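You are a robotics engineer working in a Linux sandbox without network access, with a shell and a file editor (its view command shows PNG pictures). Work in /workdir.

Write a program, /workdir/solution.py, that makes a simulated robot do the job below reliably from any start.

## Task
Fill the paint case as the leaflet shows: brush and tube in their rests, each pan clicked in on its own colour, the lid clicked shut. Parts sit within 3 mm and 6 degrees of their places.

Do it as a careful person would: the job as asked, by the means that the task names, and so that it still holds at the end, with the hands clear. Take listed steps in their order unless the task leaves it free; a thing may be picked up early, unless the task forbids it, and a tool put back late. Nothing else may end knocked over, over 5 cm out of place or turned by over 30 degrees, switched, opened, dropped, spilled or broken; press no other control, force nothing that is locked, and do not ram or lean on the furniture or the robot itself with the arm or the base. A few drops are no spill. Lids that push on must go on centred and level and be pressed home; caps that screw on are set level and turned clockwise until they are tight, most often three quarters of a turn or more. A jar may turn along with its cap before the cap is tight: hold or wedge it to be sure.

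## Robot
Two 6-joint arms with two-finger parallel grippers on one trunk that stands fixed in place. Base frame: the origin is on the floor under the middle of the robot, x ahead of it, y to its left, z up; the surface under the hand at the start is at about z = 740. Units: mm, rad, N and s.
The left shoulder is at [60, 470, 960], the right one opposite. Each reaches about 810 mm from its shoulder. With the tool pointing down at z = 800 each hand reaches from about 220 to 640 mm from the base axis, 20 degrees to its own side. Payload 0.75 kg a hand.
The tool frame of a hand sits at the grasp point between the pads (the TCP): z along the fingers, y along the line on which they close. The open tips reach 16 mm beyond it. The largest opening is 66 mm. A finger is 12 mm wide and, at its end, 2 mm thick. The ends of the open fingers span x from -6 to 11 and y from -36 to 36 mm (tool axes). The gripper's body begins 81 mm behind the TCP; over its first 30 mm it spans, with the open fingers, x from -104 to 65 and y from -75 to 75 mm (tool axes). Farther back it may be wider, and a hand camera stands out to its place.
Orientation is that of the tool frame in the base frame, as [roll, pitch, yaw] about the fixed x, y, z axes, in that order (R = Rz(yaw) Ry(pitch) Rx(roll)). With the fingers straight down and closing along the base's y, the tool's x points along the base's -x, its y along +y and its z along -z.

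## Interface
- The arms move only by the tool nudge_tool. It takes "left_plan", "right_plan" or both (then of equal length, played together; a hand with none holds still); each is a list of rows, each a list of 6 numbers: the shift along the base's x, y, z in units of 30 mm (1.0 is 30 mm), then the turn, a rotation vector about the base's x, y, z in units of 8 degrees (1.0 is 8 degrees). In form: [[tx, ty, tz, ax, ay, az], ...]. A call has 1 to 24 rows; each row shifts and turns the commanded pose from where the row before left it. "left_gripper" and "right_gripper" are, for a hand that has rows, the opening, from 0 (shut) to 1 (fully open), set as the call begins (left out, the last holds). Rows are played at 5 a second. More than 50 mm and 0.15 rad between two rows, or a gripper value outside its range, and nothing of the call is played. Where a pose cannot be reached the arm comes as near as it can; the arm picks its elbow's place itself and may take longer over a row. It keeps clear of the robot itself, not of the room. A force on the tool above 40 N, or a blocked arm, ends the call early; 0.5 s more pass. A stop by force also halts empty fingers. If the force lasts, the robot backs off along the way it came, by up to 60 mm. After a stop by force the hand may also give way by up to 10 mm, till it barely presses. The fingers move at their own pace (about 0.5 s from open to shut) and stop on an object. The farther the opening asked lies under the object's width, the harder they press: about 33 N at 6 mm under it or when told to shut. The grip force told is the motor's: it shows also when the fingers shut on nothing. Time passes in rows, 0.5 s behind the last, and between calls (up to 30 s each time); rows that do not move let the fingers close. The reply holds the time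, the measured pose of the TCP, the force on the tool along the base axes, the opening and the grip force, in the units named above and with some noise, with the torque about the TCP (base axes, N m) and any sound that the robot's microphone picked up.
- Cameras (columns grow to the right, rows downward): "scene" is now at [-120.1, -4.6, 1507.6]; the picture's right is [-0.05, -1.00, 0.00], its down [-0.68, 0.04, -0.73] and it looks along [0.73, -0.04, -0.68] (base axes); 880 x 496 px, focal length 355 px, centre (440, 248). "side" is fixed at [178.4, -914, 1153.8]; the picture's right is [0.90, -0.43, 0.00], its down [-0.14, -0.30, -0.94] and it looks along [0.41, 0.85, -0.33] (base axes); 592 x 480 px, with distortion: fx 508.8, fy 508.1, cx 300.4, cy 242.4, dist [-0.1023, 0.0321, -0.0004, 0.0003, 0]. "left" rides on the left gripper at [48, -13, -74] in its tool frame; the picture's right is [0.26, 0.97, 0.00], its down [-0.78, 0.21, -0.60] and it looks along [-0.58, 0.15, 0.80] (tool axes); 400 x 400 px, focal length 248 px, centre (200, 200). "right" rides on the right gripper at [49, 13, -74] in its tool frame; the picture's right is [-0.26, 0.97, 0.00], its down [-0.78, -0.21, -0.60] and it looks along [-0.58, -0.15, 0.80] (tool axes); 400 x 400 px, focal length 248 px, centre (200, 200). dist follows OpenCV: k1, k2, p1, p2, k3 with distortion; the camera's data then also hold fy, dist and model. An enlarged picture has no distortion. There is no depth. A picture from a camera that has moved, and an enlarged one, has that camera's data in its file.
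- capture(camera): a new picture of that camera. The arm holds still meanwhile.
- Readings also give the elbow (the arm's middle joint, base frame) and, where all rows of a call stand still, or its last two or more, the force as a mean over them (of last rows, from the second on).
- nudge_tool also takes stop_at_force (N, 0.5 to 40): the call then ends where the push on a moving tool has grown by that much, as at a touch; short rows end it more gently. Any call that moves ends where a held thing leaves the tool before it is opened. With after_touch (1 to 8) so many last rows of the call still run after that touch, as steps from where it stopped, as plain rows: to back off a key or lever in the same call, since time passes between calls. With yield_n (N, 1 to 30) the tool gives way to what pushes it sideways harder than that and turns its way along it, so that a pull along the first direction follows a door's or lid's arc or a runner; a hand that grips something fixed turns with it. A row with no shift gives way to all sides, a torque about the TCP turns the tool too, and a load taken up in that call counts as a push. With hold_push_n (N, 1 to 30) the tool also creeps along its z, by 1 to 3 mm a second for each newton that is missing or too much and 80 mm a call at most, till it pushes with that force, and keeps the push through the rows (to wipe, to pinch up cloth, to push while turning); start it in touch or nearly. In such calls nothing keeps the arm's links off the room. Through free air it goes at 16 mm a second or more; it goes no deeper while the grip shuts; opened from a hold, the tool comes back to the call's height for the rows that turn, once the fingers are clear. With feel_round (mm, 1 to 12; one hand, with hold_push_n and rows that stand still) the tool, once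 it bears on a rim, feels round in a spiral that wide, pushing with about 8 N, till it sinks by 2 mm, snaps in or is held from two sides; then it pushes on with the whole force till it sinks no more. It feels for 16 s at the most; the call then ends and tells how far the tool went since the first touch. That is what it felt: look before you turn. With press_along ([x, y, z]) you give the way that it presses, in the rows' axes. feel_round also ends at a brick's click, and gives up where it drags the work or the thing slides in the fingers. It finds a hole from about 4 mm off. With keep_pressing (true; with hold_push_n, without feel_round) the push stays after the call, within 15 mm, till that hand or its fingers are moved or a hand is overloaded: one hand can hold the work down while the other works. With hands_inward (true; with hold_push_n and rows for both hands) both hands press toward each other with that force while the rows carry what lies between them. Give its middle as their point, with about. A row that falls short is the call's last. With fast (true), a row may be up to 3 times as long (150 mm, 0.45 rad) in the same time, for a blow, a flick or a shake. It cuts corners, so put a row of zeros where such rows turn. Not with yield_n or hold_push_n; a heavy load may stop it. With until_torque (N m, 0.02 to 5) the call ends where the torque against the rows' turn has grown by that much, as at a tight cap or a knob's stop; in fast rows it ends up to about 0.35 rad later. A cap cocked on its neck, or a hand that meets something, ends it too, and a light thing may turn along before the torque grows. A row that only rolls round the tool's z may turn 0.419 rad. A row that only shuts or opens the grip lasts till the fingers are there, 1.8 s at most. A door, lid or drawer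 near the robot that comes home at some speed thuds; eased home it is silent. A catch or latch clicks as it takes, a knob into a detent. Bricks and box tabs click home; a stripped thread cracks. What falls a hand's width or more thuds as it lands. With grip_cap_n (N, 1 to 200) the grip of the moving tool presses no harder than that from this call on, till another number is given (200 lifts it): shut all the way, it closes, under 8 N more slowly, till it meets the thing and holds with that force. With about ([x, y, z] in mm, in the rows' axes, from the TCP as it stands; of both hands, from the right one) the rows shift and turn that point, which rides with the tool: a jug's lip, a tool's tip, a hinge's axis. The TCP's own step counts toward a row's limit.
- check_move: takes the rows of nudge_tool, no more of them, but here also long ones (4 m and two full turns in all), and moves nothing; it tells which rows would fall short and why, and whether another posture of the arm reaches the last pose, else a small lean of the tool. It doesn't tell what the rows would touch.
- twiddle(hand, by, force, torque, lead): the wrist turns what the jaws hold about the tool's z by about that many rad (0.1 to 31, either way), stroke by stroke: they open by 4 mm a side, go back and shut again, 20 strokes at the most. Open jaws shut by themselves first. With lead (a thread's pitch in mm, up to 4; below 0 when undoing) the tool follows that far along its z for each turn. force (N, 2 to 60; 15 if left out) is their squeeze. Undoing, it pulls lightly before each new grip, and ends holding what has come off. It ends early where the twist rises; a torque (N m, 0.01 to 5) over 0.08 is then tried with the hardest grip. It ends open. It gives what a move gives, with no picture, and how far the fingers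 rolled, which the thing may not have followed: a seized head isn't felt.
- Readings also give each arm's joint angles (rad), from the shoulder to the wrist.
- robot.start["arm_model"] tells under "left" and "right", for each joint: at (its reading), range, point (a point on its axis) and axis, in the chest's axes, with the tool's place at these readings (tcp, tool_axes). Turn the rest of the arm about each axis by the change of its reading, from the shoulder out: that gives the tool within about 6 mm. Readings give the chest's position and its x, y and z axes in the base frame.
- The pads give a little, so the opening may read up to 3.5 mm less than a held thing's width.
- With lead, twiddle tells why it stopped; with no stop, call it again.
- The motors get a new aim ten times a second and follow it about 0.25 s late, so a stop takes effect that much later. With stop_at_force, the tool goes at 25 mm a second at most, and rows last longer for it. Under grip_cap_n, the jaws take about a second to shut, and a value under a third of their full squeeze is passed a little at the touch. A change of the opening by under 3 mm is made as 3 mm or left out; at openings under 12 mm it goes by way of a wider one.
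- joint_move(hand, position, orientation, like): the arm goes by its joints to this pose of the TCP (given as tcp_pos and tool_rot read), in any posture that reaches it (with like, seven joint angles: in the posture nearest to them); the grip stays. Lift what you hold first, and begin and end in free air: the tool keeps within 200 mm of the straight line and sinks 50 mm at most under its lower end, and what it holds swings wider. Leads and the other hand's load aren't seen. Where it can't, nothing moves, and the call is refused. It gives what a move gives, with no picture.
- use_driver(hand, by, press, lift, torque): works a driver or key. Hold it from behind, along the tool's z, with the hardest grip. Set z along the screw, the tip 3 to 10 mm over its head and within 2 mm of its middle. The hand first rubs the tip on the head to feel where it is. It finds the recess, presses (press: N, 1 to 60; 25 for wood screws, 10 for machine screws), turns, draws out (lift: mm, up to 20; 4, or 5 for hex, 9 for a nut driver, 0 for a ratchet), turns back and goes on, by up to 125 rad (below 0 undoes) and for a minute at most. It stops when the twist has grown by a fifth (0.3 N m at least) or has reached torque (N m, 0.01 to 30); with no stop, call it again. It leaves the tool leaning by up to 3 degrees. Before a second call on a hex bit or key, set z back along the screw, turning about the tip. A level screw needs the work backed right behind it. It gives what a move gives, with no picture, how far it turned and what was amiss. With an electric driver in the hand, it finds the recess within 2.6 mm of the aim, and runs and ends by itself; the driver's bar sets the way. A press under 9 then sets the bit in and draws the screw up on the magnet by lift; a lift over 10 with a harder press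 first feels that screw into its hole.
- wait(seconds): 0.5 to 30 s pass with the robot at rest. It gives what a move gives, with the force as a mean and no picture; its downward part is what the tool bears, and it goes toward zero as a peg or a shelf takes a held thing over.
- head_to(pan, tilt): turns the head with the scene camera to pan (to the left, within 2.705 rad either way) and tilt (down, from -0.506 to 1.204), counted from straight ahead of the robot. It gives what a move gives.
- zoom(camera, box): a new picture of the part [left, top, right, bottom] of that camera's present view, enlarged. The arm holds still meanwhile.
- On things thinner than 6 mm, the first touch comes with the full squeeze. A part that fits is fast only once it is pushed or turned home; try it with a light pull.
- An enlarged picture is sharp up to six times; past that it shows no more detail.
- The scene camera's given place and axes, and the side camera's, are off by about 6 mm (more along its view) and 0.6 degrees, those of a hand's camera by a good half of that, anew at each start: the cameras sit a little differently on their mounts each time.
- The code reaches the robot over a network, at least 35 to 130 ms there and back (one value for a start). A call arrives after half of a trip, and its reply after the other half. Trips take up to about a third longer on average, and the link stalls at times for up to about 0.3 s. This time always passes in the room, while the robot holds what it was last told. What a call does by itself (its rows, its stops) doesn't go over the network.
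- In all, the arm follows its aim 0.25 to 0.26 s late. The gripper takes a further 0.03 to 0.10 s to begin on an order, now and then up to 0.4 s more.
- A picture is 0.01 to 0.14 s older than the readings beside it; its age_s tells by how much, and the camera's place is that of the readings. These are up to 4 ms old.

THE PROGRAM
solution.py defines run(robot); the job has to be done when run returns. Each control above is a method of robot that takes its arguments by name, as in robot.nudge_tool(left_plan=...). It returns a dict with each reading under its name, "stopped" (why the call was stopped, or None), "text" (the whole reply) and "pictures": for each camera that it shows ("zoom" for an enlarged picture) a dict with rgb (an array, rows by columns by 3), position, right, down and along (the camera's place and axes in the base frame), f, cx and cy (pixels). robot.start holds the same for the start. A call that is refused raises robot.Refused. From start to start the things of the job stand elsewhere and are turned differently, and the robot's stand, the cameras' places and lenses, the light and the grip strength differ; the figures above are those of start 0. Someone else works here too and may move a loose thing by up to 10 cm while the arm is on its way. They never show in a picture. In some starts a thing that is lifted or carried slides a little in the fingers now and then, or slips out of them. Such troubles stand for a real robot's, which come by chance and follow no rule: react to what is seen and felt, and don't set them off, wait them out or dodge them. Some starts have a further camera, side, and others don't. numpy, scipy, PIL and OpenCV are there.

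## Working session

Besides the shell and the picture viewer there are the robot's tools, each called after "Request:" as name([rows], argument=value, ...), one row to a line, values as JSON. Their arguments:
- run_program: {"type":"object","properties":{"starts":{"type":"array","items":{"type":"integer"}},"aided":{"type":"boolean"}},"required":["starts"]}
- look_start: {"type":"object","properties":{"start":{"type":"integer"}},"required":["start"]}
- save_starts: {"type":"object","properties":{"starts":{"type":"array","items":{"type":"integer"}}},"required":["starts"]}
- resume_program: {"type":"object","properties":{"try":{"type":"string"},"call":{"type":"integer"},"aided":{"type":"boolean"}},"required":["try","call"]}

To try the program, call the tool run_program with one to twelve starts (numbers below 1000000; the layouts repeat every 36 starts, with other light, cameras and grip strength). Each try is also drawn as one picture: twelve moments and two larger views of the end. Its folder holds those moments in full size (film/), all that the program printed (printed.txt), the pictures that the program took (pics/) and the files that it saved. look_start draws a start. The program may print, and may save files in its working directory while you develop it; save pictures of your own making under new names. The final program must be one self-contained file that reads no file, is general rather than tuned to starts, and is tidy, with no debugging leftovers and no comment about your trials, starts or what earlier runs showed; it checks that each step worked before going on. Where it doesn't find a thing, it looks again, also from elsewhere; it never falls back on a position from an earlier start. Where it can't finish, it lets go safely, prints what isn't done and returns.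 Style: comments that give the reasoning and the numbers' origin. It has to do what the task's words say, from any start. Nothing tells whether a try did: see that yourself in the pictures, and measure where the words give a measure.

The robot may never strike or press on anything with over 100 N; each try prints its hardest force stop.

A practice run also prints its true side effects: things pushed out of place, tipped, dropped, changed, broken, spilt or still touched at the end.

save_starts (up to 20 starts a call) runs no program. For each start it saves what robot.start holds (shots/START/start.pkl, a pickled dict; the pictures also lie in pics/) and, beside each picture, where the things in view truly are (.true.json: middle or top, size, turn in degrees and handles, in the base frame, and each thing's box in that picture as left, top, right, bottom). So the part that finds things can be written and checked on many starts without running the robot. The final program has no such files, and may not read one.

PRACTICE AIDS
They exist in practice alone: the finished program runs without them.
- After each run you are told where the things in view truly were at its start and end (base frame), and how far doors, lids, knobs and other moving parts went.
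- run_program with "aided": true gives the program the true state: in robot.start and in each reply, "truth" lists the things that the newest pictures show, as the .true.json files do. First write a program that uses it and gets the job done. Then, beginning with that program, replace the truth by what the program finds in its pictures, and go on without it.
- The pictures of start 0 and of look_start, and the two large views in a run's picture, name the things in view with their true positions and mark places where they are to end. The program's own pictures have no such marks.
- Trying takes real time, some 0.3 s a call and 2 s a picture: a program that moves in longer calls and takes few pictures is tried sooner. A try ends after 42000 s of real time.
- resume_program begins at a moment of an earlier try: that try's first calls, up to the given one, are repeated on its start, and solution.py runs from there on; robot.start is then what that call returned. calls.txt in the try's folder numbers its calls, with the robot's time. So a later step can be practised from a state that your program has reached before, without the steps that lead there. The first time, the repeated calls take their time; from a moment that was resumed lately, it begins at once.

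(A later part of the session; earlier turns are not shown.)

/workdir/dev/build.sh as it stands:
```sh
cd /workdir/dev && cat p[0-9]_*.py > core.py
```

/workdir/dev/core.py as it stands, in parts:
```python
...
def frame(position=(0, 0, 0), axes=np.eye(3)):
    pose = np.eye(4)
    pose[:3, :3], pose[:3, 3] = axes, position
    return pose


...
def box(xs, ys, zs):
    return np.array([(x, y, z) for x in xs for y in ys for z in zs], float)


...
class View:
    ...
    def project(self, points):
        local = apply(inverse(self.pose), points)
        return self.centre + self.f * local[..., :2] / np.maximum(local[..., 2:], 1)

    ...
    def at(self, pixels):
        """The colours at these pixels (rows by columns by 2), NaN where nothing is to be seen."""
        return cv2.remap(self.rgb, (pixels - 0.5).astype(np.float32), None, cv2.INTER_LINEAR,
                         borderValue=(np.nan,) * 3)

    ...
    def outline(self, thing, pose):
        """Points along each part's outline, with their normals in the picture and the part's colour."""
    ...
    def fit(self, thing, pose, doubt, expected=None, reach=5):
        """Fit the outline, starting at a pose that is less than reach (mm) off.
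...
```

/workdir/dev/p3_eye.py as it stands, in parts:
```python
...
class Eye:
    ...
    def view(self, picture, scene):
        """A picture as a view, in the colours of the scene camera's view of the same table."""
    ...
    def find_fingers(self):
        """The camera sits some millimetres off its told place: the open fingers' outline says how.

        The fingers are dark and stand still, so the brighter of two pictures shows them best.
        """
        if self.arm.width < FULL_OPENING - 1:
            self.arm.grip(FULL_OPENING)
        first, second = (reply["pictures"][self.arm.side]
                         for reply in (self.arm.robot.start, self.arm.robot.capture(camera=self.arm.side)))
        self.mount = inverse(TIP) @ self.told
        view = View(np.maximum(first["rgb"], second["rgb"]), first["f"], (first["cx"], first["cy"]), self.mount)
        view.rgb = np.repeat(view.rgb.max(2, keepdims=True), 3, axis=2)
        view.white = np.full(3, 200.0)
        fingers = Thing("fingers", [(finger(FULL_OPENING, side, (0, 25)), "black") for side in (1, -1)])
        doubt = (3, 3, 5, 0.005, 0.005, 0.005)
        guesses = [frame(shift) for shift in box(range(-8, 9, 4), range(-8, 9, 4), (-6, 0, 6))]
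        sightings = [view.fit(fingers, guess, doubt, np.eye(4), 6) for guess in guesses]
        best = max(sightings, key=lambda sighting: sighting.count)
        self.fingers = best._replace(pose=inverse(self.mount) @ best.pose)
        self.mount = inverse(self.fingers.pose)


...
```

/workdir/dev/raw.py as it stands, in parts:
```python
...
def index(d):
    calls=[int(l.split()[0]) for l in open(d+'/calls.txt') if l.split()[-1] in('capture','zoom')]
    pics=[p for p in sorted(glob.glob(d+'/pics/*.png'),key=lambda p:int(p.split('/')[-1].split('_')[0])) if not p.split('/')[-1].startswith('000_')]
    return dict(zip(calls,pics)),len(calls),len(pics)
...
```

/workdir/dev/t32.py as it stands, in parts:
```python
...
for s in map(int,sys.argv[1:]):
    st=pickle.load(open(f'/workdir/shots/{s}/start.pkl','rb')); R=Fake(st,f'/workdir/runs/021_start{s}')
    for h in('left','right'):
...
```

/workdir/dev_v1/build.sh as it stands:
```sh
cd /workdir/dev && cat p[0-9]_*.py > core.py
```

Request:
run_program(starts=[4,16,33,20,22,0,3,8], aided=true)

```text
start 4: the program ran to its end; ended at 396 s after 209 calls; force stops 0; side effects: none; picture: runs/022_start4/film.png
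truly, at the start (base frame, mm): paint case middle [473.0, -44.0, 747.0], turned -179.0 degrees; short brush middle [643.0, 299.0, 754.0], turned -89.0 degrees; paint tube middle [516.0, 127.0, 751.0], turned 0.0 degrees; teal paint pan middle [443.0, 324.0, 751.0], turned 91.0 degrees; red paint pan middle [445.0, 249.0, 751.0], turned 91.0 degrees; black paint pan middle [446.0, 174.0, 751.0], turned 91.0 degrees; yellow paint pan middle [508.0, 325.0, 751.0], turned 91.0 degrees; purple paint pan middle [510.0, 250.0, 751.0], turned 91.0 degrees; white paint pan middle [532.0, 191.0, 751.0], turned 126.0 degrees; green paint pan middle [573.0, 327.0, 751.0], turned 91.0 degrees; pink paint pan middle [585.0, 188.0, 751.0], turned -75.0 degrees; blue paint pan middle [446.0, -266.0, 751.0], turned 89.0 degrees; brown paint pan middle [512.0, -267.0, 751.0], turned 89.0 degrees; orange paint pan middle [566.0, -288.0, 751.0], turned -18.0 degrees; grey paint pan middle [644.0, -271.0, 751.0], turned 89.0 degrees; case lid middle [541.0, -405.0, 762.0], turned -1.0 degrees
truly, at the end (base frame, mm): paint case middle [394.0, 10.0, 747.0], turned -180.0 degrees; short brush middle [656.0, 290.0, 754.0], turned -87.0 degrees; paint tube middle [534.0, 114.0, 751.0], turned 2.0 degrees; teal paint pan middle [455.0, 308.0, 751.0], turned 93.0 degrees; red paint pan middle [459.0, 234.0, 751.0], turned 93.0 degrees; black paint pan middle [463.0, 159.0, 751.0], turned 93.0 degrees; yellow paint pan middle [520.0, 312.0, 751.0], turned 93.0 degrees; purple paint pan middle [524.0, 237.0, 751.0], turned 93.0 degrees; white paint pan middle [548.0, 178.0, 751.0], turned 128.0 degrees; green paint pan middle [585.0, 315.0, 751.0], turned 93.0 degrees; pink paint pan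 middle [601.0, 177.0, 751.0], turned -73.0 degrees; blue paint pan middle [446.0, -266.0, 751.0], turned 89.0 degrees; brown paint pan middle [512.0, -267.0, 751.0], turned 89.0 degrees; orange paint pan middle [566.0, -288.0, 751.0], turned -18.0 degrees; grey paint pan middle [644.0, -271.0, 751.0], turned 89.0 degrees; case lid middle [541.0, -405.0, 762.0], turned -1.0 degrees
VERDICT ['tube [-223.3 -104.    -4. ]', 'brush [-223. -280.   -1.]', 'red [ -46. -260.   -2.]', 'yellow [ -31. -338.   -2.]', 'orange [-115.  262.   -2.]', 'blue [-147.  240.   -2.]', 'purple [-187. -263.   -2.]', 'pink [-226. -203.   -2.]', 'green [-134. -269.   -2.]', 'teal [  34. -262.   -2.]', 'brown [-99. 313.  -2.]', 'grey [-307.  317.   -2.]', 'white [-249. -132.   -2.]', 'black [ -88. -113.   -2.]', 'lid [-147.  415.   -3.]'] ['tube [-223.3 -104.    -4. ] -178', 'brush [-223. -280.   -1.] 93']
52 Setback: the hands' views of the case do not agree.
86 Setback: something is in the fingers' way.
104 Setback: something is in the fingers' way.
121 Setback: something is in the fingers' way.
155 Setback: something is in the fingers' way.
172 Setback: something is in the fingers' way.
187 Setback: something is in the fingers' way.
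204 Setback: something is in the fingers' way.
208 Not in place: tube, brush, red, yellow, orange, blue, purple, pink, green, teal, brown, grey, white, black, lid.
calls 209 sim 396s real 368s

start 16: the program ran to its end; ended at 311 s after 172 calls; force stops 0; side effects: none; picture: runs/022_start16/film.png
truly, at the start (base frame, mm): paint case middle [523.0, 4.0, 747.0], turned 10.0 degrees; short brush middle [650.0, 396.0, 754.0], turned -90.0 degrees; paint tube middle [632.0, 223.0, 751.0], turned -1.0 degrees; teal paint pan middle [450.0, 425.0, 751.0], turned 90.0 degrees; red paint pan middle [453.0, 333.0, 751.0], turned 20.0 degrees; black paint pan middle [464.0, 280.0, 751.0], turned 90.0 degrees; yellow paint pan middle [515.0, 425.0, 751.0], turned 90.0 degrees; purple paint pan middle [520.0, 317.0, 751.0], turned -93.0 degrees; white paint pan middle [518.0, 246.0, 751.0], turned 118.0 degrees; green paint pan middle [580.0, 425.0, 751.0], turned 90.0 degrees; pink paint pan middle [519.0, 368.0, 751.0], turned 65.0 degrees; blue paint pan middle [445.0, -166.0, 751.0], turned 90.0 degrees; brown paint pan middle [511.0, -166.0, 751.0], turned 90.0 degrees; orange paint pan middle [592.0, -184.0, 751.0], turned -100.0 degrees; grey paint pan middle [643.0, -165.0, 751.0], turned 90.0 degrees; case lid middle [545.0, -303.0, 762.0], turned 0.0 degrees
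truly, at the end (base frame, mm): paint case middle [524.0, 1.0, 747.0], turned 11.0 degrees; short brush middle [650.0, 396.0, 754.0], turned -90.0 degrees; paint tube middle [632.0, 223.0, 751.0], turned -1.0 degrees; teal paint pan middle [450.0, 425.0, 751.0], turned 90.0 degrees; red paint pan middle [453.0, 333.0, 751.0], turned 20.0 degrees; black paint pan middle [464.0, 280.0, 751.0], turned 90.0 degrees; yellow paint pan middle [515.0, 425.0, 751.0], turned 90.0 degrees; purple paint pan middle [520.0, 317.0, 751.0], turned -93.0 degrees; white paint pan middle [518.0, 246.0, 751.0], turned 118.0 degrees; green paint pan middle [580.0, 425.0, 751.0], turned 90.0 degrees; pink paint pan middle [519.0, 368.0, 751.0], turned 65.0 degrees; blue paint pan middle [445.0, -166.0, 751.0], turned 90.0 degrees; brown paint pan middle [511.0, -166.0, 751.0], turned 90.0 degrees; orange paint pan middle [592.0, -184.0, 751.0], turned -100.0 degrees; grey paint pan middle [643.0, -165.0, 751.0], turned 90.0 degrees; case lid middle [545.0, -303.0, 762.0], turned 0.0 degrees
VERDICT ['tube [ 65.1 197.3  -4. ]', 'brush [238.1 363.7  -1. ]', 'red [ 12.7 303.4  -2. ]', 'yellow [167.1 381.9  -2. ]', 'orange [  88.5 -230.6   -2. ]', 'blue [-204.4 -184.9   -2. ]', 'purple [ -0.6 275.   -2. ]', 'pink [ 46.1 325.2  -2. ]', 'green [192.9 441.5  -2. ]', 'teal [103.3 466.3  -2. ]', 'brown [ -25.6 -125.5   -2. ]', 'grey [  28.1 -149.7   -2. ]', 'white [-54.1 277.6  -2. ]', 'black [-24.7 321.3  -2. ]', 'lid [ -37.4 -302.4   -3. ]'] ['tube [ 65.1 197.3  -4. ] -12', 'brush [238.1 363.7  -1. ] -101']
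33 Setback: something is in the fingers' way.
50 Setback: something is in the fingers' way.
67 Setback: something is in the fingers' way.
84 Setback: something is in the fingers' way.
120 Setback: something is in the fingers' way.
137 Setback: something is in the fingers' way.
151 Setback: something is in the fingers' way.
167 Setback: something is in the fingers' way.
171 Not in place: tube, brush, red, yellow, orange, blue, purple, pink, green, teal, brown, grey, white, black, lid.
calls 172 sim 311s real 282s

start 33: the program ran to its end; ended at 993 s after 571 calls; force stops 0; side effects: none; picture: runs/022_start33/film.png
truly, at the start (base frame, mm): paint case middle [549.0, -119.0, 747.0], turned -145.0 degrees; short brush middle [700.0, 246.0, 754.0], turned -90.0 degrees; paint tube middle [701.0, 147.0, 751.0], turned 4.0 degrees; teal paint pan middle [500.0, 275.0, 751.0], turned 90.0 degrees; red paint pan middle [488.0, 224.0, 751.0], turned -104.0 degrees; black paint pan middle [486.0, 109.0, 751.0], turned 178.0 degrees; yellow paint pan middle [565.0, 275.0, 751.0], turned 90.0 degrees; purple paint pan middle [572.0, 180.0, 751.0], turned -49.0 degrees; white paint pan middle [595.0, 97.0, 751.0], turned -144.0 degrees; green paint pan middle [630.0, 275.0, 751.0], turned 90.0 degrees; pink paint pan middle [628.0, 228.0, 751.0], turned 18.0 degrees; blue paint pan middle [469.0, -325.0, 751.0], turned 94.0 degrees; brown paint pan middle [535.0, -321.0, 751.0], turned 94.0 degrees; orange paint pan middle [601.0, -317.0, 751.0], turned 94.0 degrees; grey paint pan middle [671.0, -346.0, 751.0], turned 41.0 degrees; case lid middle [576.0, -456.0, 762.0], turned 4.0 degrees
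truly, at the end (base frame, mm): paint case middle [344.0, 21.0, 747.0], turned 96.0 degrees; short brush middle [348.0, -17.0, 755.0], turned 96.0 degrees; paint tube middle [335.0, 103.0, 755.0], turned 96.0 degrees; teal paint pan middle [390.0, -70.0, 753.0], turned 60.0 degrees; red paint pan middle [310.0, -2.0, 753.0], turned -133.0 degrees; black paint pan middle [378.0, 44.0, 753.0], turned 158.0 degrees; yellow paint pan middle [318.0, -77.0, 753.0], turned 50.0 degrees; purple paint pan middle [302.0, 74.0, 753.0], turned -77.0 degrees; white paint pan middle [370.0, 119.0, 753.0], turned -155.0 degrees; green paint pan middle [386.0, -32.0, 753.0], turned 59.0 degrees; pink paint pan middle [306.0, 36.0, 753.0], turned -33.0 degrees; blue paint pan middle [298.0, 111.0, 753.0], turned 147.0 degrees; brown paint pan middle [382.0, 6.0, 753.0], turned 127.0 degrees; orange paint pan middle [314.0, -40.0, 753.0], turned 129.0 degrees; grey paint pan middle [374.0, 81.0, 753.0], turned 108.0 degrees; case lid middle [344.0, 21.0, 765.0], turned 96.0 degrees
VERDICT ok ['tube [-0.8  0.4  0. ] 0', 'brush [ 0.8 -0.   0. ] 0']
112 Setback: the case is not where it was.
383 Setback: the fingers missed the teal.
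570 The case is filled and shut.
calls 571 sim 993s real 862s

start 20: the program ran to its end; ended at 877 s after 478 calls; force stops 0; side effects: none; picture: runs/022_start20/film.png
truly, at the start (base frame, mm): paint case middle [547.0, -85.0, 747.0], turned 28.0 degrees; short brush middle [641.0, 250.0, 754.0], turned -89.0 degrees; paint tube middle [568.0, 102.0, 751.0], turned 112.0 degrees; teal paint pan middle [441.0, 274.0, 751.0], turned 91.0 degrees; red paint pan middle [477.0, 180.0, 751.0], turned 6.0 degrees; black paint pan middle [444.0, 124.0, 751.0], turned 91.0 degrees; yellow paint pan middle [506.0, 276.0, 751.0], turned 91.0 degrees; purple paint pan middle [516.0, 229.0, 751.0], turned -170.0 degrees; white paint pan middle [531.0, 165.0, 751.0], turned -177.0 degrees; green paint pan middle [571.0, 277.0, 751.0], turned 91.0 degrees; pink paint pan middle [585.0, 216.0, 751.0], turned 114.0 degrees; blue paint pan middle [446.0, -328.0, 751.0], turned 90.0 degrees; brown paint pan middle [512.0, -328.0, 751.0], turned 90.0 degrees; orange paint pan middle [588.0, -369.0, 751.0], turned -87.0 degrees; grey paint pan middle [644.0, -328.0, 751.0], turned 90.0 degrees; case lid middle [545.0, -465.0, 762.0], turned 0.0 degrees
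truly, at the end (base frame, mm): paint case middle [327.0, 9.0, 747.0], turned -71.0 degrees; short brush middle [315.0, 47.0, 755.0], turned -71.0 degrees; paint tube middle [354.0, -69.0, 755.0], turned -72.0 degrees; teal paint pan middle [263.0, 87.0, 753.0], turned 71.0 degrees; red paint pan middle [355.0, 38.0, 753.0], turned -21.0 degrees; black paint pan middle [299.0, -21.0, 753.0], turned 51.0 degrees; yellow paint pan middle [331.0, 110.0, 753.0], turned 46.0 degrees; purple paint pan middle [380.0, -34.0, 753.0], turned 143.0 degrees; white paint pan middle [324.0, -93.0, 753.0], turned 153.0 degrees; green paint pan middle [275.0, 51.0, 753.0], turned 98.0 degrees; pink paint pan middle [368.0, 2.0, 753.0], turned 82.0 degrees; blue paint pan middle [392.0, -70.0, 753.0], turned 138.0 degrees; brown paint pan middle [287.0, 15.0, 753.0], turned 145.0 degrees; orange paint pan middle [343.0, 74.0, 753.0], turned -72.0 degrees; grey paint pan middle [311.0, -57.0, 753.0], turned 121.0 degrees; case lid middle [327.0, 9.0, 765.0], turned 109.0 degrees
VERDICT ok ['tube [-0.8  0.1  0. ] -1', 'brush [-0.8  1.   0. ] 0']
477 The case is filled and shut.
calls 478 sim 876s real 774s

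start 22: the program ran to its end; ended at 536 s after 278 calls; force stops 0; side effects: none; picture: runs/022_start22/film.png
truly, at the start (base frame, mm): paint case middle [485.0, -87.0, 747.0], turned -77.0 degrees; short brush middle [639.0, 257.0, 754.0], turned -92.0 degrees; paint tube middle [634.0, 126.0, 754.0], turned -92.0 degrees; teal paint pan middle [441.0, 294.0, 751.0], turned 88.0 degrees; red paint pan middle [435.0, 246.0, 751.0], turned -169.0 degrees; black paint pan middle [435.0, 144.0, 751.0], turned 88.0 degrees; yellow paint pan middle [506.0, 291.0, 751.0], turned 88.0 degrees; purple paint pan middle [537.0, 239.0, 751.0], turned 126.0 degrees; white paint pan middle [523.0, 114.0, 751.0], turned -134.0 degrees; green paint pan middle [571.0, 289.0, 751.0], turned 88.0 degrees; pink paint pan middle [584.0, 135.0, 751.0], turned 123.0 degrees; blue paint pan middle [425.0, -296.0, 751.0], turned 89.0 degrees; brown paint pan middle [491.0, -297.0, 751.0], turned 89.0 degrees; orange paint pan middle [557.0, -297.0, 751.0], turned 89.0 degrees; grey paint pan middle [610.0, -284.0, 751.0], turned 94.0 degrees; case lid middle [523.0, -434.0, 762.0], turned -1.0 degrees
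truly, at the end (base frame, mm): paint case middle [341.0, -57.0, 747.0], turned -97.0 degrees; short brush middle [637.0, 257.0, 754.0], turned -93.0 degrees; paint tube middle [329.0, -151.0, 757.0], turned -98.0 degrees; teal paint pan middle [439.0, 295.0, 751.0], turned 87.0 degrees; red paint pan middle [433.0, 247.0, 751.0], turned -170.0 degrees; black paint pan middle [432.0, 145.0, 751.0], turned 87.0 degrees; yellow paint pan middle [504.0, 292.0, 751.0], turned 87.0 degrees; purple paint pan middle [534.0, 240.0, 751.0], turned 126.0 degrees; white paint pan middle [520.0, 115.0, 751.0], turned -134.0 degrees; green paint pan middle [569.0, 289.0, 751.0], turned 87.0 degrees; pink paint pan middle [581.0, 135.0, 751.0], turned 123.0 degrees; blue paint pan middle [425.0, -296.0, 751.0], turned 89.0 degrees; brown paint pan middle [491.0, -297.0, 751.0], turned 89.0 degrees; orange paint pan middle [557.0, -297.0, 751.0], turned 89.0 degrees; grey paint pan middle [610.0, -284.0, 751.0], turned 94.0 degrees; case lid middle [523.0, -434.0, 762.0], turned -1.0 degrees
VERDICT ['tube [11.5 -0.5  2. ]', 'brush [-308.7  255.5   -1. ]', 'red [-293.9   18.3   -2. ]', 'yellow [-271.3   83.3   -2. ]', 'orange [268.9 207.6  -2. ]', 'blue [132.   76.5  -2. ]', 'purple [-375.3  119.4   -2. ]', 'pink [-238.8  178.8   -2. ]', 'green [-314.2  220.1   -2. ]', 'teal [-266.3   90.4   -2. ]', 'brown [238.9 214.1  -2. ]', 'grey [135.5 330.7  -2. ]', 'white [-287.5  192.7   -2. ]', 'black [-230.6  101.7   -2. ]', 'lid [352.  226.6  -3. ]'] ['tube [11.5 -0.5  2. ] -1', 'brush [-308.7  255.5   -1. ] 4']
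33 Setback: something is in the fingers' way.
47 Setback: something is in the fingers' way.
64 Setback: something is in the fingers' way.
81 Setback: something is in the fingers' way.
181 Setback: the tube is not where it was.
233 Setback: the fingers missed the tube.
253 Setback: the fingers missed the tube.
273 Setback: the tube is not where it was.
277 Not in place: tube, brush, red, yellow, orange, blue, purple, pink, green, teal, brown, grey, white, black, lid.
calls 278 sim 535s real 457s

start 0: the program ran to its end; ended at 941 s after 531 calls; force stops 0; side effects: none; picture: runs/022_start0/film.png
truly, at the start (base frame, mm): paint case middle [540.0, -77.0, 747.0], turned -50.0 degrees; short brush middle [699.0, 314.0, 754.0], turned -89.0 degrees; paint tube middle [649.0, 213.0, 751.0], turned -12.0 degrees; teal paint pan middle [498.0, 340.0, 751.0], turned 91.0 degrees; red paint pan middle [500.0, 265.0, 751.0], turned 91.0 degrees; black paint pan middle [501.0, 190.0, 751.0], turned 91.0 degrees; yellow paint pan middle [563.0, 341.0, 751.0], turned 91.0 degrees; purple paint pan middle [557.0, 246.0, 751.0], turned -151.0 degrees; white paint pan middle [576.0, 180.0, 751.0], turned -102.0 degrees; green paint pan middle [628.0, 342.0, 751.0], turned 91.0 degrees; pink paint pan middle [630.0, 267.0, 751.0], turned 91.0 degrees; blue paint pan middle [481.0, -283.0, 751.0], turned 89.0 degrees; brown paint pan middle [547.0, -313.0, 751.0], turned -108.0 degrees; orange paint pan middle [601.0, -293.0, 751.0], turned 56.0 degrees; grey paint pan middle [672.0, -303.0, 751.0], turned 175.0 degrees; case lid middle [578.0, -422.0, 762.0], turned -1.0 degrees
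truly, at the end (base frame, mm): paint case middle [378.0, -8.0, 747.0], turned -129.0 degrees; short brush middle [404.0, 22.0, 755.0], turned -129.0 degrees; paint tube middle [326.0, -73.0, 755.0], turned -129.0 degrees; teal paint pan middle [410.0, 88.0, 753.0], turned 121.0 degrees; red paint pan middle [418.0, -16.0, 753.0], turned 48.0 degrees; black paint pan middle [338.0, 0.0, 753.0], turned 150.0 degrees; yellow paint pan middle [466.0, 43.0, 753.0], turned 59.0 degrees; purple paint pan middle [370.0, -75.0, 753.0], turned 143.0 degrees; white paint pan middle [291.0, -59.0, 753.0], turned -159.0 degrees; green paint pan middle [386.0, 59.0, 753.0], turned 71.0 degrees; pink paint pan middle [394.0, -46.0, 753.0], turned 28.0 degrees; blue paint pan middle [346.0, -105.0, 753.0], turned 109.0 degrees; brown paint pan middle [362.0, 29.0, 753.0], turned -95.0 degrees; orange paint pan middle [442.0, 13.0, 753.0], turned 87.0 degrees; grey paint pan middle [314.0, -30.0, 753.0], turned -137.0 degrees; case lid middle [378.0, -8.0, 765.0], turned 51.0 degrees
VERDICT ok ['tube [-0.1  0.5  0. ] 0', 'brush [-0.7  1.3  0. ] 0']
136 Setback: the fingers missed the red.
530 The case is filled and shut.
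calls 531 sim 941s real 826s

start 3: the program ran to its end; ended at 1279 s after 704 calls; force stops 0; side effects: none; picture: runs/022_start3/film.png
truly, at the start (base frame, mm): paint case middle [476.0, -97.0, 747.0], turned 157.0 degrees; short brush middle [628.0, 238.0, 754.0], turned -99.0 degrees; paint tube middle [556.0, 201.0, 751.0], turned -180.0 degrees; teal paint pan middle [435.0, 298.0, 751.0], turned 81.0 degrees; red paint pan middle [424.0, 237.0, 751.0], turned -108.0 degrees; black paint pan middle [410.0, 181.0, 751.0], turned 122.0 degrees; yellow paint pan middle [499.0, 288.0, 751.0], turned 81.0 degrees; purple paint pan middle [488.0, 214.0, 751.0], turned 81.0 degrees; white paint pan middle [476.0, 140.0, 751.0], turned 81.0 degrees; green paint pan middle [564.0, 278.0, 751.0], turned 81.0 degrees; pink paint pan middle [551.0, 104.0, 751.0], turned 76.0 degrees; blue paint pan middle [459.0, -333.0, 751.0], turned 91.0 degrees; brown paint pan middle [540.0, -366.0, 751.0], turned 80.0 degrees; orange paint pan middle [558.0, -318.0, 751.0], turned -76.0 degrees; grey paint pan middle [645.0, -363.0, 751.0], turned -86.0 degrees; case lid middle [559.0, -469.0, 762.0], turned 1.0 degrees
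truly, at the end (base frame, mm): paint case middle [386.0, -1.0, 747.0], turned 168.0 degrees; short brush middle [423.0, -9.0, 755.0], turned 167.0 degrees; paint tube middle [305.0, 17.0, 755.0], turned 168.0 degrees; teal paint pan middle [486.0, 14.0, 753.0], turned 46.0 degrees; red paint pan middle [396.0, -40.0, 753.0], turned -120.0 degrees; black paint pan middle [375.0, 39.0, 753.0], turned 106.0 degrees; yellow paint pan middle [471.0, -56.0, 753.0], turned 30.0 degrees; purple paint pan middle [322.0, -24.0, 753.0], turned 59.0 degrees; white paint pan middle [301.0, 55.0, 753.0], turned 68.0 degrees; green paint pan middle [449.0, 22.0, 753.0], turned 69.0 degrees; pink paint pan middle [359.0, -32.0, 753.0], turned 63.0 degrees; blue paint pan middle [285.0, -15.0, 753.0], turned -166.0 degrees; brown paint pan middle [412.0, 30.0, 753.0], turned 110.0 degrees; orange paint pan middle [433.0, -48.0, 753.0], turned -62.0 degrees; grey paint pan middle [338.0, 47.0, 753.0], turned -26.0 degrees; case lid middle [385.0, -1.0, 766.0], turned -12.0 degrees
VERDICT ok ['tube [-0.3 -0.8  0. ] 0', 'brush [1.1 0.1 0. ] -1']
510 Setback: the case is not where it was.
537 Setback: the case is not to be seen.
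564 Setback: the case is not to be seen.
591 Setback: the case is not to be seen.
618 Setback: the case is not to be seen.
645 Setback: the case is not to be seen.
672 Setback: the case is not to be seen.
699 Setback: the case is not to be seen.
703 Not in place: lid.
calls 704 sim 1279s real 1025s

start 8: the program ran to its end; ended at 1004 s after 571 calls; force stops 0; side effects: none; picture: runs/022_start8/film.png
truly, at the start (base frame, mm): paint case middle [545.0, 34.0, 747.0], turned -24.0 degrees; short brush middle [640.0, 391.0, 754.0], turned -96.0 degrees; paint tube middle [604.0, 228.0, 751.0], turned -8.0 degrees; teal paint pan middle [444.0, 443.0, 751.0], turned 84.0 degrees; red paint pan middle [552.0, 275.0, 751.0], turned -150.0 degrees; black paint pan middle [427.0, 294.0, 751.0], turned 84.0 degrees; yellow paint pan middle [509.0, 435.0, 751.0], turned 84.0 degrees; purple paint pan middle [440.0, 351.0, 751.0], turned 44.0 degrees; white paint pan middle [492.0, 286.0, 751.0], turned 84.0 degrees; green paint pan middle [573.0, 428.0, 751.0], turned 84.0 degrees; pink paint pan middle [565.0, 353.0, 751.0], turned 84.0 degrees; blue paint pan middle [449.0, -163.0, 751.0], turned 88.0 degrees; brown paint pan middle [521.0, -153.0, 751.0], turned -4.0 degrees; orange paint pan middle [581.0, -169.0, 751.0], turned 88.0 degrees; grey paint pan middle [647.0, -172.0, 751.0], turned 88.0 degrees; case lid middle [542.0, -304.0, 762.0], turned -2.0 degrees
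truly, at the end (base frame, mm): paint case middle [384.0, 11.0, 747.0], turned -143.0 degrees; short brush middle [415.0, 35.0, 755.0], turned -143.0 degrees; paint tube middle [318.0, -39.0, 755.0], turned -142.0 degrees; teal paint pan middle [437.0, 98.0, 753.0], turned 78.0 degrees; red paint pan middle [421.0, -6.0, 753.0], turned -180.0 degrees; black paint pan middle [347.0, 28.0, 753.0], turned 97.0 degrees; yellow paint pan middle [481.0, 40.0, 753.0], turned 2.0 degrees; purple paint pan middle [360.0, -52.0, 753.0], turned -35.0 degrees; white paint pan middle [286.0, -18.0, 753.0], turned 10.0 degrees; green paint pan middle [407.0, 75.0, 753.0], turned 38.0 degrees; pink paint pan middle [390.0, -29.0, 753.0], turned 0.0 degrees; blue paint pan middle [330.0, -75.0, 753.0], turned 78.0 degrees; brown paint pan middle [377.0, 52.0, 753.0], turned 27.0 degrees; orange paint pan middle [451.0, 17.0, 753.0], turned 126.0 degrees; grey paint pan middle [316.0, 5.0, 753.0], turned 124.0 degrees; case lid middle [384.0, 11.0, 765.0], turned 37.0 degrees
VERDICT ok ['tube [-0.5  0.2  0. ] 1', 'brush [-0.2 -0.5  0. ] 0']
227 Setback: the yellow is not where it was.
570 The case is filled and shut.
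calls 571 sim 1004s real 861s
```

```bash
cd /workdir && sed -n 8,40p runs/022_start16/log.txt | cut -c1-190 | grep -v "survey\|off {"; echo; sed -n 3,46p runs/022_start4/log.txt | cut -c1-190 | grep -v "survey\|off {"
```

```text
22  calib 1.9 [array([ 33.7, -23.7,  13.2, -91.9, -22.8,  -9.4]), array([  6. ,  -7.4, -10. ,   8.6,  28.1,  17.3])] [529.    0.2] [523.0, 4.0, 747.0]
22  calib 1.9 [array([ 33.7, -23.7,  13.2, -91.9, -22.8,  -9.4]), array([  6. ,  -7.4, -10. ,   8.6,  28.1,  17.3])] [529.    0.2] [523.0, 4.0, 747.0]
22  slide ('left', array([-73. ,  -0.7,   3.2]), array([376.,   6., 746.]), 50)
27  locate case KNOWN share 0.98 n 185 moved [-4.1 -3.3  0.5] [-0.1  0.1 -0.2] at [525.6  -3.8 746.5] 9.7 true ([523.0, 4.0, 747.0], 10.0, 0)
29  settle left 1.0 [-0.6  0.7  0.5] F [-3.1  4.7 -0.2] lean 15 at [453.1 -12.7 765.3]
33  settle left 11.1 [ 4.6 -0.8 10.1] F [-1.4  2.5  6. ] lean 15 at [453.8 -16.8 749.8]
33 ## 33 Setback: something is in the fingers' way.
34  grip left 21.4 -> 21.2 F [-0.5  0.6  4.7]
39  slide ('left', array([-73. ,  -0.7,   3.2]), array([376.,   6., 746.]), 50)
42  locate case KNOWN share 0.97 n 186 moved [-4.  -3.4  0.8] [-0.1  0.1 -0.2] at [526.   -4.2 746.8] 9.7 true ([523.0, 3.0, 747.0], 10.0, 0)
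46  settle left 3.4 [-1.1 -0.2 -3.2] F [-0.2  0.3 -0.3] lean 15 at [453.5 -13.2 765.6]
50  settle left 10.7 [ 3.8 -2.5  9.7] F [-0.9 -0.1  7.6] lean 15 at [454.1 -17.3 750.1]
50 ## 50 Setback: something is in the fingers' way.
51  grip left 21.0 -> 21.0 F [-0.3  1.2  6.7]
56  slide ('left', array([-73. ,  -0.7,   3.2]), array([376.,   6., 746.]), 50)
59  locate case KNOWN share 0.97 n 184 moved [-3.5 -3.3  0.9] [-0.2  0.1 -0.2] at [526.6  -4.5 746.9] 9.8 true ([524.0, 3.0, 747.0], 10.0, 0)
63  settle left 1.8 [-1.4  0.3 -1.1] F [ 1.7 -1.1 -1. ] lean 15 at [454.1 -13.6 765.7]
67  settle left 10.5 [ 3.8 -2.   9.6] F [-5.6  8.6  7. ] lean 15 at [454.8 -17.7 750.2]
67 ## 67 Setback: something is in the fingers' way.
68  grip left 21.0 -> 20.8 F [-7.4  8.6  6.8]
73  slide ('left', array([-73. ,  -0.7,   3.2]), array([376.,   6., 746.]), 50)
76  locate case KNOWN share 0.96 n 185 moved [-3.8 -3.6  0.9] [-0.1  0.1 -0.2] at [526.8  -5.2 746.9] 9.9 true ([524.0, 2.0, 747.0], 11.0, 0)
80  settle left 5.8 [-1.5  2.5 -5. ] F [ 0.5 -0.3 -1.2] lean 15 at [454.3 -14.3 765.7]
84  settle left 10.7 [4.  0.1 9.9] F [-3.4  4.7  4.3] lean 15 at [455.  -18.5 750.2]
84 ## 84 Setback: something is in the fingers' way.
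85  grip left 20.8 -> 20.8 F [1.  0.8 7.6]

10  calib 0.3 [array([ -2.9, -23.7,  -1.4,  25.8,  47.3, -26.8]), array([ 0.,  0., -0.,  0., -0., -0.])] [467.7 -51.6] [473.0, -44.0, 747.0]
12  calib 0.6 [array([-10.1, -36.2,  22.3,  29.8,  34.1, -44.6]), array([-0., -0.,  0., -0.,  0.,  0.])] [469.3 -50. ] [473.0, -44.0, 747.0]
14  calib 2.1 [array([ -2.2, -46. ,  37.8,  31.5,  29.9, -26.7]), array([-0.,  0.,  0.,  0., -0.,  0.])] [464.7 -49.7] [473.0, -44.0, 747.0]
18  calib 2.2 [array([-13.3, -45.4,  37.1,  31.6,  29.7, -29.2]), array([-18.4,  -2.9,   2.5,  40.8,  -9.2,  24.1])] [470.5 -45.4] [473.0, -44.0, 747.0]
20  calib 2.2 [array([-13.4, -45.6,  37.4,  31.6,  29.8, -30.6]), array([-20. ,  -5.3,   6.9,  43.2, -12.7,  20.7])] [470.5 -45.3] [473.0, -44.0, 747.0]
22  calib 2.2 [array([-15. , -45.9,  37.8,  31.6,  30. , -32.7]), array([-20.7,  -3.1,   3.8,  43.2, -13.6,  20.5])] [471.2 -44.5] [473.0, -44.0, 747.0]
22  calib 2.2 [array([-15. , -45.9,  37.8,  31.6,  30. , -32.7]), array([-20.7,  -3.1,   3.8,  43.2, -13.6,  20.5])] [471.2 -44.5] [473.0, -44.0, 747.0]
22  slide ('right', array([44.5, -0. ,  2. ]), array([388.,  18., 746.]), -178)
24  locate case KNOWN share 0.99 n 199 moved [-0.8 -1.   1. ] [ 0.  -0.1  0. ] at [471.9 -43.5 747. ] -177.8 true ([473.0, -44.0, 747.0], -179.0, 0)
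26  settle right 1.1 [0.7 0.7 0.3] F [0.4 0.  0.3] lean 0 at [427.5 -45.2 765.1]
29  settle right 0.3 [-0.3 -0.  -0. ] F [-3.2 -4.2 -0.3] lean 0 at [427.5 -45.2 749.1]
30  grip right 0 -> 2.3 F [2.2 3.1 0.3]
32  grip right 14 -> 14.5 F [0.8 1.8 0.1]
34  locate case KNOWN share 0.99 n 189 moved [-2.1  4.4  1.2] [ 0.1 -0.1 -1. ] at [390.3  13.7 747.2] -178.8 true ([391.0, 14.0, 747.0], 180.0, 0)
34  slide None
40  calib 2.5 [array([-14.1, -47.5,  37.6,  30.9,  35.7, -30.8]), array([-22.8,  -3.4,   4.1,  43.1, -13.5,  19.3])] [385.6  17.4] [391.0, 14.0, 747.0]
42  calib 3.3 [array([-14.9, -44.4,  33.4,  31.3,  29.1, -33.6]), array([-17.4,  -3.8,   4.7,  43. , -13.2,  22.1])] [388.1  14.1] [391.0, 14.0, 747.0]
44  calib 2.8 [array([-15. , -44.2,  31.8,  30.7,  30.1, -33.8]), array([-17.2,  -3.7,   4.5,  43. , -13.3,  21.6])] [388.6  14.1] [391.0, 14.0, 747.0]
48  calib 3.1 [array([-19.9, -38.7,  23. ,  31.2,  32.8, -37.6]), array([-15. ,   1. ,  -0.9,  41.5, -18.1,  24.3])] [392.1  13.9] [391.0, 14.0, 747.0]
50  calib 3.5 [array([-20.1, -36.9,  20.1,  31.2,  34.5, -40.8]), array([-17.1,   1. ,  -0.5,  45. , -18.8,  17.6])] [392.6  13.5] [391.0, 14.0, 747.0]
52  calib 3.8 [array([-20.5, -36.5,  19.3,  31.2,  35.5, -42.3]), array([-17.6,   2.2,  -2.5,  45.7, -16.7,  15.5])] [392.8  13.7] [391.0, 14.0, 747.0]
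52  calib 3.8 [array([-20.5, -36.5,  19.3,  31.2,  35.5, -42.3]), array([-17.6,   2.2,  -2.5,  45.7, -16.7,  15.5])] [392.8  13.7] [391.0, 14.0, 747.0]
52 ## 52 Setback: the hands' views of the case do not agree.
53  grip right 66.0 -> 66.0 F [ 2.1  2.7 -0.4]
62  calib 0.4 [array([ -2.9, -26. ,  -3.1,  27.9,  53.5, -28.1]), array([-0., -0.,  0., -0., -0.,  0.])] [384.5   8.2] [391.0, 14.0, 747.0]
64  calib 1.3 [array([-12.2, -41.5,  24.6,  31.2,  30.5, -50.6]), array([ 0., -0.,  0.,  0.,  0.,  0.])] [387.6   9.1] [391.0, 14.0, 747.0]
66  calib 2.0 [array([ -4. , -54.6,  43.2,  29. ,  28.9, -33. ]), array([-0.,  0.,  0., -0., -0.,  0.])] [382.8  12.6] [391.0, 14.0, 747.0]
70  calib 2.0 [array([-12.4, -54. ,  42.4,  29.1,  28.8, -34.7]), array([-24.3,  -0.8,   0.2,  38.6, -11.4,   8.7])] [386.7  15.1] [391.0, 14.0, 747.0]
72  calib 2.0 [array([-14.4, -53.9,  42.2,  29.1,  28.8, -34.7]), array([-26.7,   0.2,  -0.8,  43.5, -13.5,   7.5])] [387.6  15.7] [391.0, 14.0, 747.0]
74  calib 2.0 [array([-14.7, -54. ,  42.4,  29.1,  28.8, -35.1]), array([-26.8,   0.5,  -0.9,  43.6, -14.1,   7.6])] [387.7  15.9] [391.0, 14.0, 747.0]
74  calib 2.0 [array([-14.7, -54. ,  42.4,  29.1,  28.8, -35.1]), array([-26.8,   0.5,  -0.9,  43.6, -14.1,   7.6])] [387.7  15.9] [391.0, 14.0, 747.0]
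74  slide None
74 == put_in tube t 147.0
74  move left 18.1 [304.5  14.7 755. ]
78  locate tube LYING share 0.79 n 73 moved [ 1.  -2.8  0.9] [ 0.  -0.   0.1] at [509.5 126.9 753.6] 1.5 true ([516.0, 127.0, 751.0], 0.0, 0)
78  move left 18.1 [304.5  14.7 755. ]
81  locate tube ENDWISE share 0.63 n 73 moved [4.  1.8 4.3] [-0.   0.1 -0.1] at [513.5 128.8 757.9] 1.4 true ([516.0, 127.0, 751.0], 0.0, 0)
81  move left 2.6 [304.5  14.7 755. ]
82  settle left 0.9 [-0.2 -0.9 -0.1] F [ 1.8 -1.3 -0.5] lean 21 at [511.8 132.7 768.7]
86  settle left 14.1 [ 5.8 -4.1 12.1] F [-0.7  0.1  8.4] lean 21 at [514.1 127.3 753.8]
```

```bash
cd /workdir && sed -i 's/021_start/022_start/' dev/t32.py && python3 dev/t32.py 16 4 22 33 20 0 3 8
```

```text
16 left [-3.2 -1.7  7.9] [ 0.5 -0.  -1.3] share 0.65 86 [0.1 0.1 0.1]
16 right [-5.8 -3.8  7.5] [ 0.4 -0.1 -0.9] share 0.56 78 [0.1 0.1 0.1]
4 left [-4.2 -6.   6.9] [ 0.4  0.1 -1.2] share 0.55 72 [0.1 0.1 0.1]
4 right [-2.2 -3.1  1.6] [0.  0.  0.1] share 0.71 90 [0.1 0.1 0.1]
22 left [-1.9  2.2  1.6] [-0.   0.1 -0.1] share 0.66 83 [0.1 0.1 0.1]
22 right [-0.7  1.2  3.5] [ 0.  -0.   0.1] share 0.64 81 [0.1 0.1 0.2]
33 left [-2.5 -0.8  3.3] [ 0.1 -0.  -0.2] share 0.73 92 [0.1 0.1 0.1]
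33 right [-1.8 -5.2  4.3] [ 0.1 -0.1 -0. ] share 0.63 83 [0.1 0.1 0.1]
20 left [-1.6 -0.9 -2.3] [-0.1 -0.  -0. ] share 0.65 76 [0.1 0.1 0.2]
20 right [ 0.3 -1.6 -0.3] [ 0.1 -0.1 -0. ] share 0.66 78 [0.1 0.1 0.2]
0 left [-0.4  1.2 -3.9] [ 0.  -0.  -0.2] share 0.65 75 [0.1 0.1 0.2]
0 right [ 0.1 -4.4 -3. ] [-0.1  0.   0.2] share 0.65 76 [0.1 0.1 0.2]
3 left [ 1.3 -1.1  0.1] [-0.  -0.  -0.1] share 0.62 75 [0.1 0.1 0.2]
3 right [-1.  -0.  -3.3] [ 0.2 -0.1 -0.3] share 0.65 77 [0.1 0.1 0.2]
8 left [ 1.3 -1.4  0.8] [ 0.1  0.  -0.2] share 0.64 76 [0.1 0.1 0.2]
8 right [ 1.3  0.2 -2.3] [ 0.1 -0.1 -0. ] share 0.65 75 [0.1 0.1 0.2]
```

View /workdir/pics/a.png

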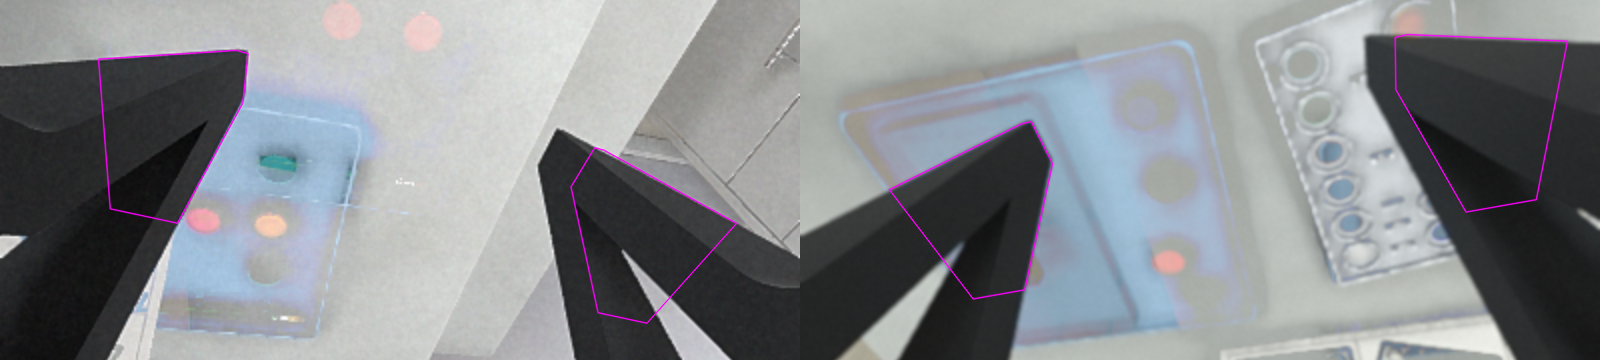

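```bash
cd /workdir && python3 - <<'E'
def between(f,a,b,new):
    s=open(f).read(); i=s.index(a); j=s.index(b,i); open(f,'w').write(s[:i]+new+s[j:])
between('dev/p3_eye.py','        doubt = (3, 3, 5, 0.005','        self.fingers = best','''        # First the shift that has the most light just outside the outline and the least just inside it.
        points, normals, _ = view.outline(fingers, np.eye(4))
        shifts = box(*[range(-10, 11)] * 3)
        pixels = view.project(points + shifts[:, None])
        contrast = np.nansum(view.at(pixels + 2 * normals) - view.at(pixels - 2 * normals), axis=(1, 2))
        best = view.fit(fingers, frame(shifts[contrast.argmax()]), (3, 3, 5, 0.005, 0.005, 0.005), np.eye(4), 2)
''')
E
sh dev/build.sh; time python3 dev/t32.py 16 4 22 33 20 0 3 8; grep -A12 -m1 "slide" runs/022_start22/log.txt | cut -c1-190 | grep -v "survey\|off {"; grep "calib" runs/022_start22/log.txt | sed -n 7p
```

```text
16 left [ 1.5  0.8 -5.4] [ 0.   0.  -0.1] share 0.71 80 [0.1 0.1 0.1]
16 right [-3.5 -0.4 -0.3] [ 0.1 -0.1  0. ] share 0.61 75 [0.1 0.1 0.2]
4 left [ 0.9 -4.1 -7.8] [ 0.   0.  -0.1] share 0.62 67 [0.1 0.1 0.2]
4 right [-2.1 -3.1  1.3] [ 0.  -0.   0.1] share 0.70 87 [0.1 0.1 0.1]
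22 left [-1.9  2.2  1.4] [-0.   0.1 -0.1] share 0.65 80 [0.1 0.1 0.1]
22 right [-0.7  1.2  3.6] [ 0.  -0.1  0.1] share 0.62 78 [0.1 0.1 0.2]
33 left [-2.4 -0.8  3.2] [ 0.1 -0.  -0.2] share 0.71 89 [0.1 0.1 0.1]
33 right [-1.7 -5.2  4.2] [ 0.1 -0.1 -0. ] share 0.64 82 [0.1 0.1 0.1]
20 left [-1.6 -1.  -2.3] [-0.1 -0.1 -0. ] share 0.64 74 [0.1 0.1 0.2]
20 right [ 0.2 -1.7 -0. ] [ 0.1 -0.1 -0. ] share 0.62 75 [0.1 0.1 0.2]
0 left [-0.3  1.2 -4.1] [ 0.1 -0.  -0.1] share 0.65 73 [0.1 0.1 0.2]
0 right [ 0.1 -4.4 -3. ] [-0.1 -0.   0.2] share 0.64 75 [0.1 0.1 0.2]
3 left [ 1.4 -1.2 -0.3] [-0.   0.  -0.1] share 0.63 74 [0.1 0.1 0.2]
3 right [-0.9 -0.1 -3.5] [ 0.2 -0.1 -0.3] share 0.64 74 [0.1 0.1 0.2]
8 left [ 1.3 -1.4  0.8] [ 0.1  0.  -0.2] share 0.62 74 [0.1 0.1 0.2]
8 right [ 1.3  0.2 -2.4] [ 0.  -0.1 -0. ] share 0.62 71 [0.1 0.1 0.2]
23  slide ('right', array([44.5,  0. ,  2. ]), array([376., -54., 746.]), 13)
25  locate case KNOWN share 1.00 n 163 moved [ 2.5 -0.2  1.7] [ 0.   0.2 -0.1] at [481.5 -88.1 747.7] -76.8 true ([485.0, -87.0, 747.0], -77.0, 0)
29  settle right 1.0 [ 0.1  0.6 -0.7] F [-0.7 -1.2 -0.7] lean 0 at [ 491.6 -131.5  765.5]
33  settle right 4.5 [1.7 0.7 4.2] F [-4.2 -3.2  0.3] lean 0 at [ 491.6 -131.4  749.5]
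33 ## 33 Setback: something is in the fingers' way.
34  grip right 21.3 -> 21.4 F [-1.9 -1.3  1.5]
39  slide ('right', array([44.5,  0. ,  2. ]), array([376., -54., 746.]), 13)
42  locate case KNOWN share 1.00 n 164 moved [ 2.7 -0.3  1.9] [ 0.1  0.2 -0. ] at [481.4 -88.3 747.9] -76.8 true ([485.0, -87.0, 747.0], -77.0, 0)
43  settle right 1.2 [ 0.2 -0.6 -1. ] F [4.2 2.9 0.1] lean 0 at [ 491.6 -131.7  765.7]
47  settle right 3.9 [ 1.4 -0.1  3.6] F [-3.5 -3.6  4.1] lean 0 at [ 491.6 -131.7  749.7]
47 ## 47 Setback: something is in the fingers' way.
23  calib 1.9 [array([ -3.3,   1.7,  -5.7,   0.2,  36.6, -71.7]), array([ 17.5, -21.2,   7.9, -60.2,  33. ,  31. ])] [481.1 -85.6] [485.0, -87.0, 747.0]
real	0m1.916s
user	0m1.874s
sys	0m0.325s
```

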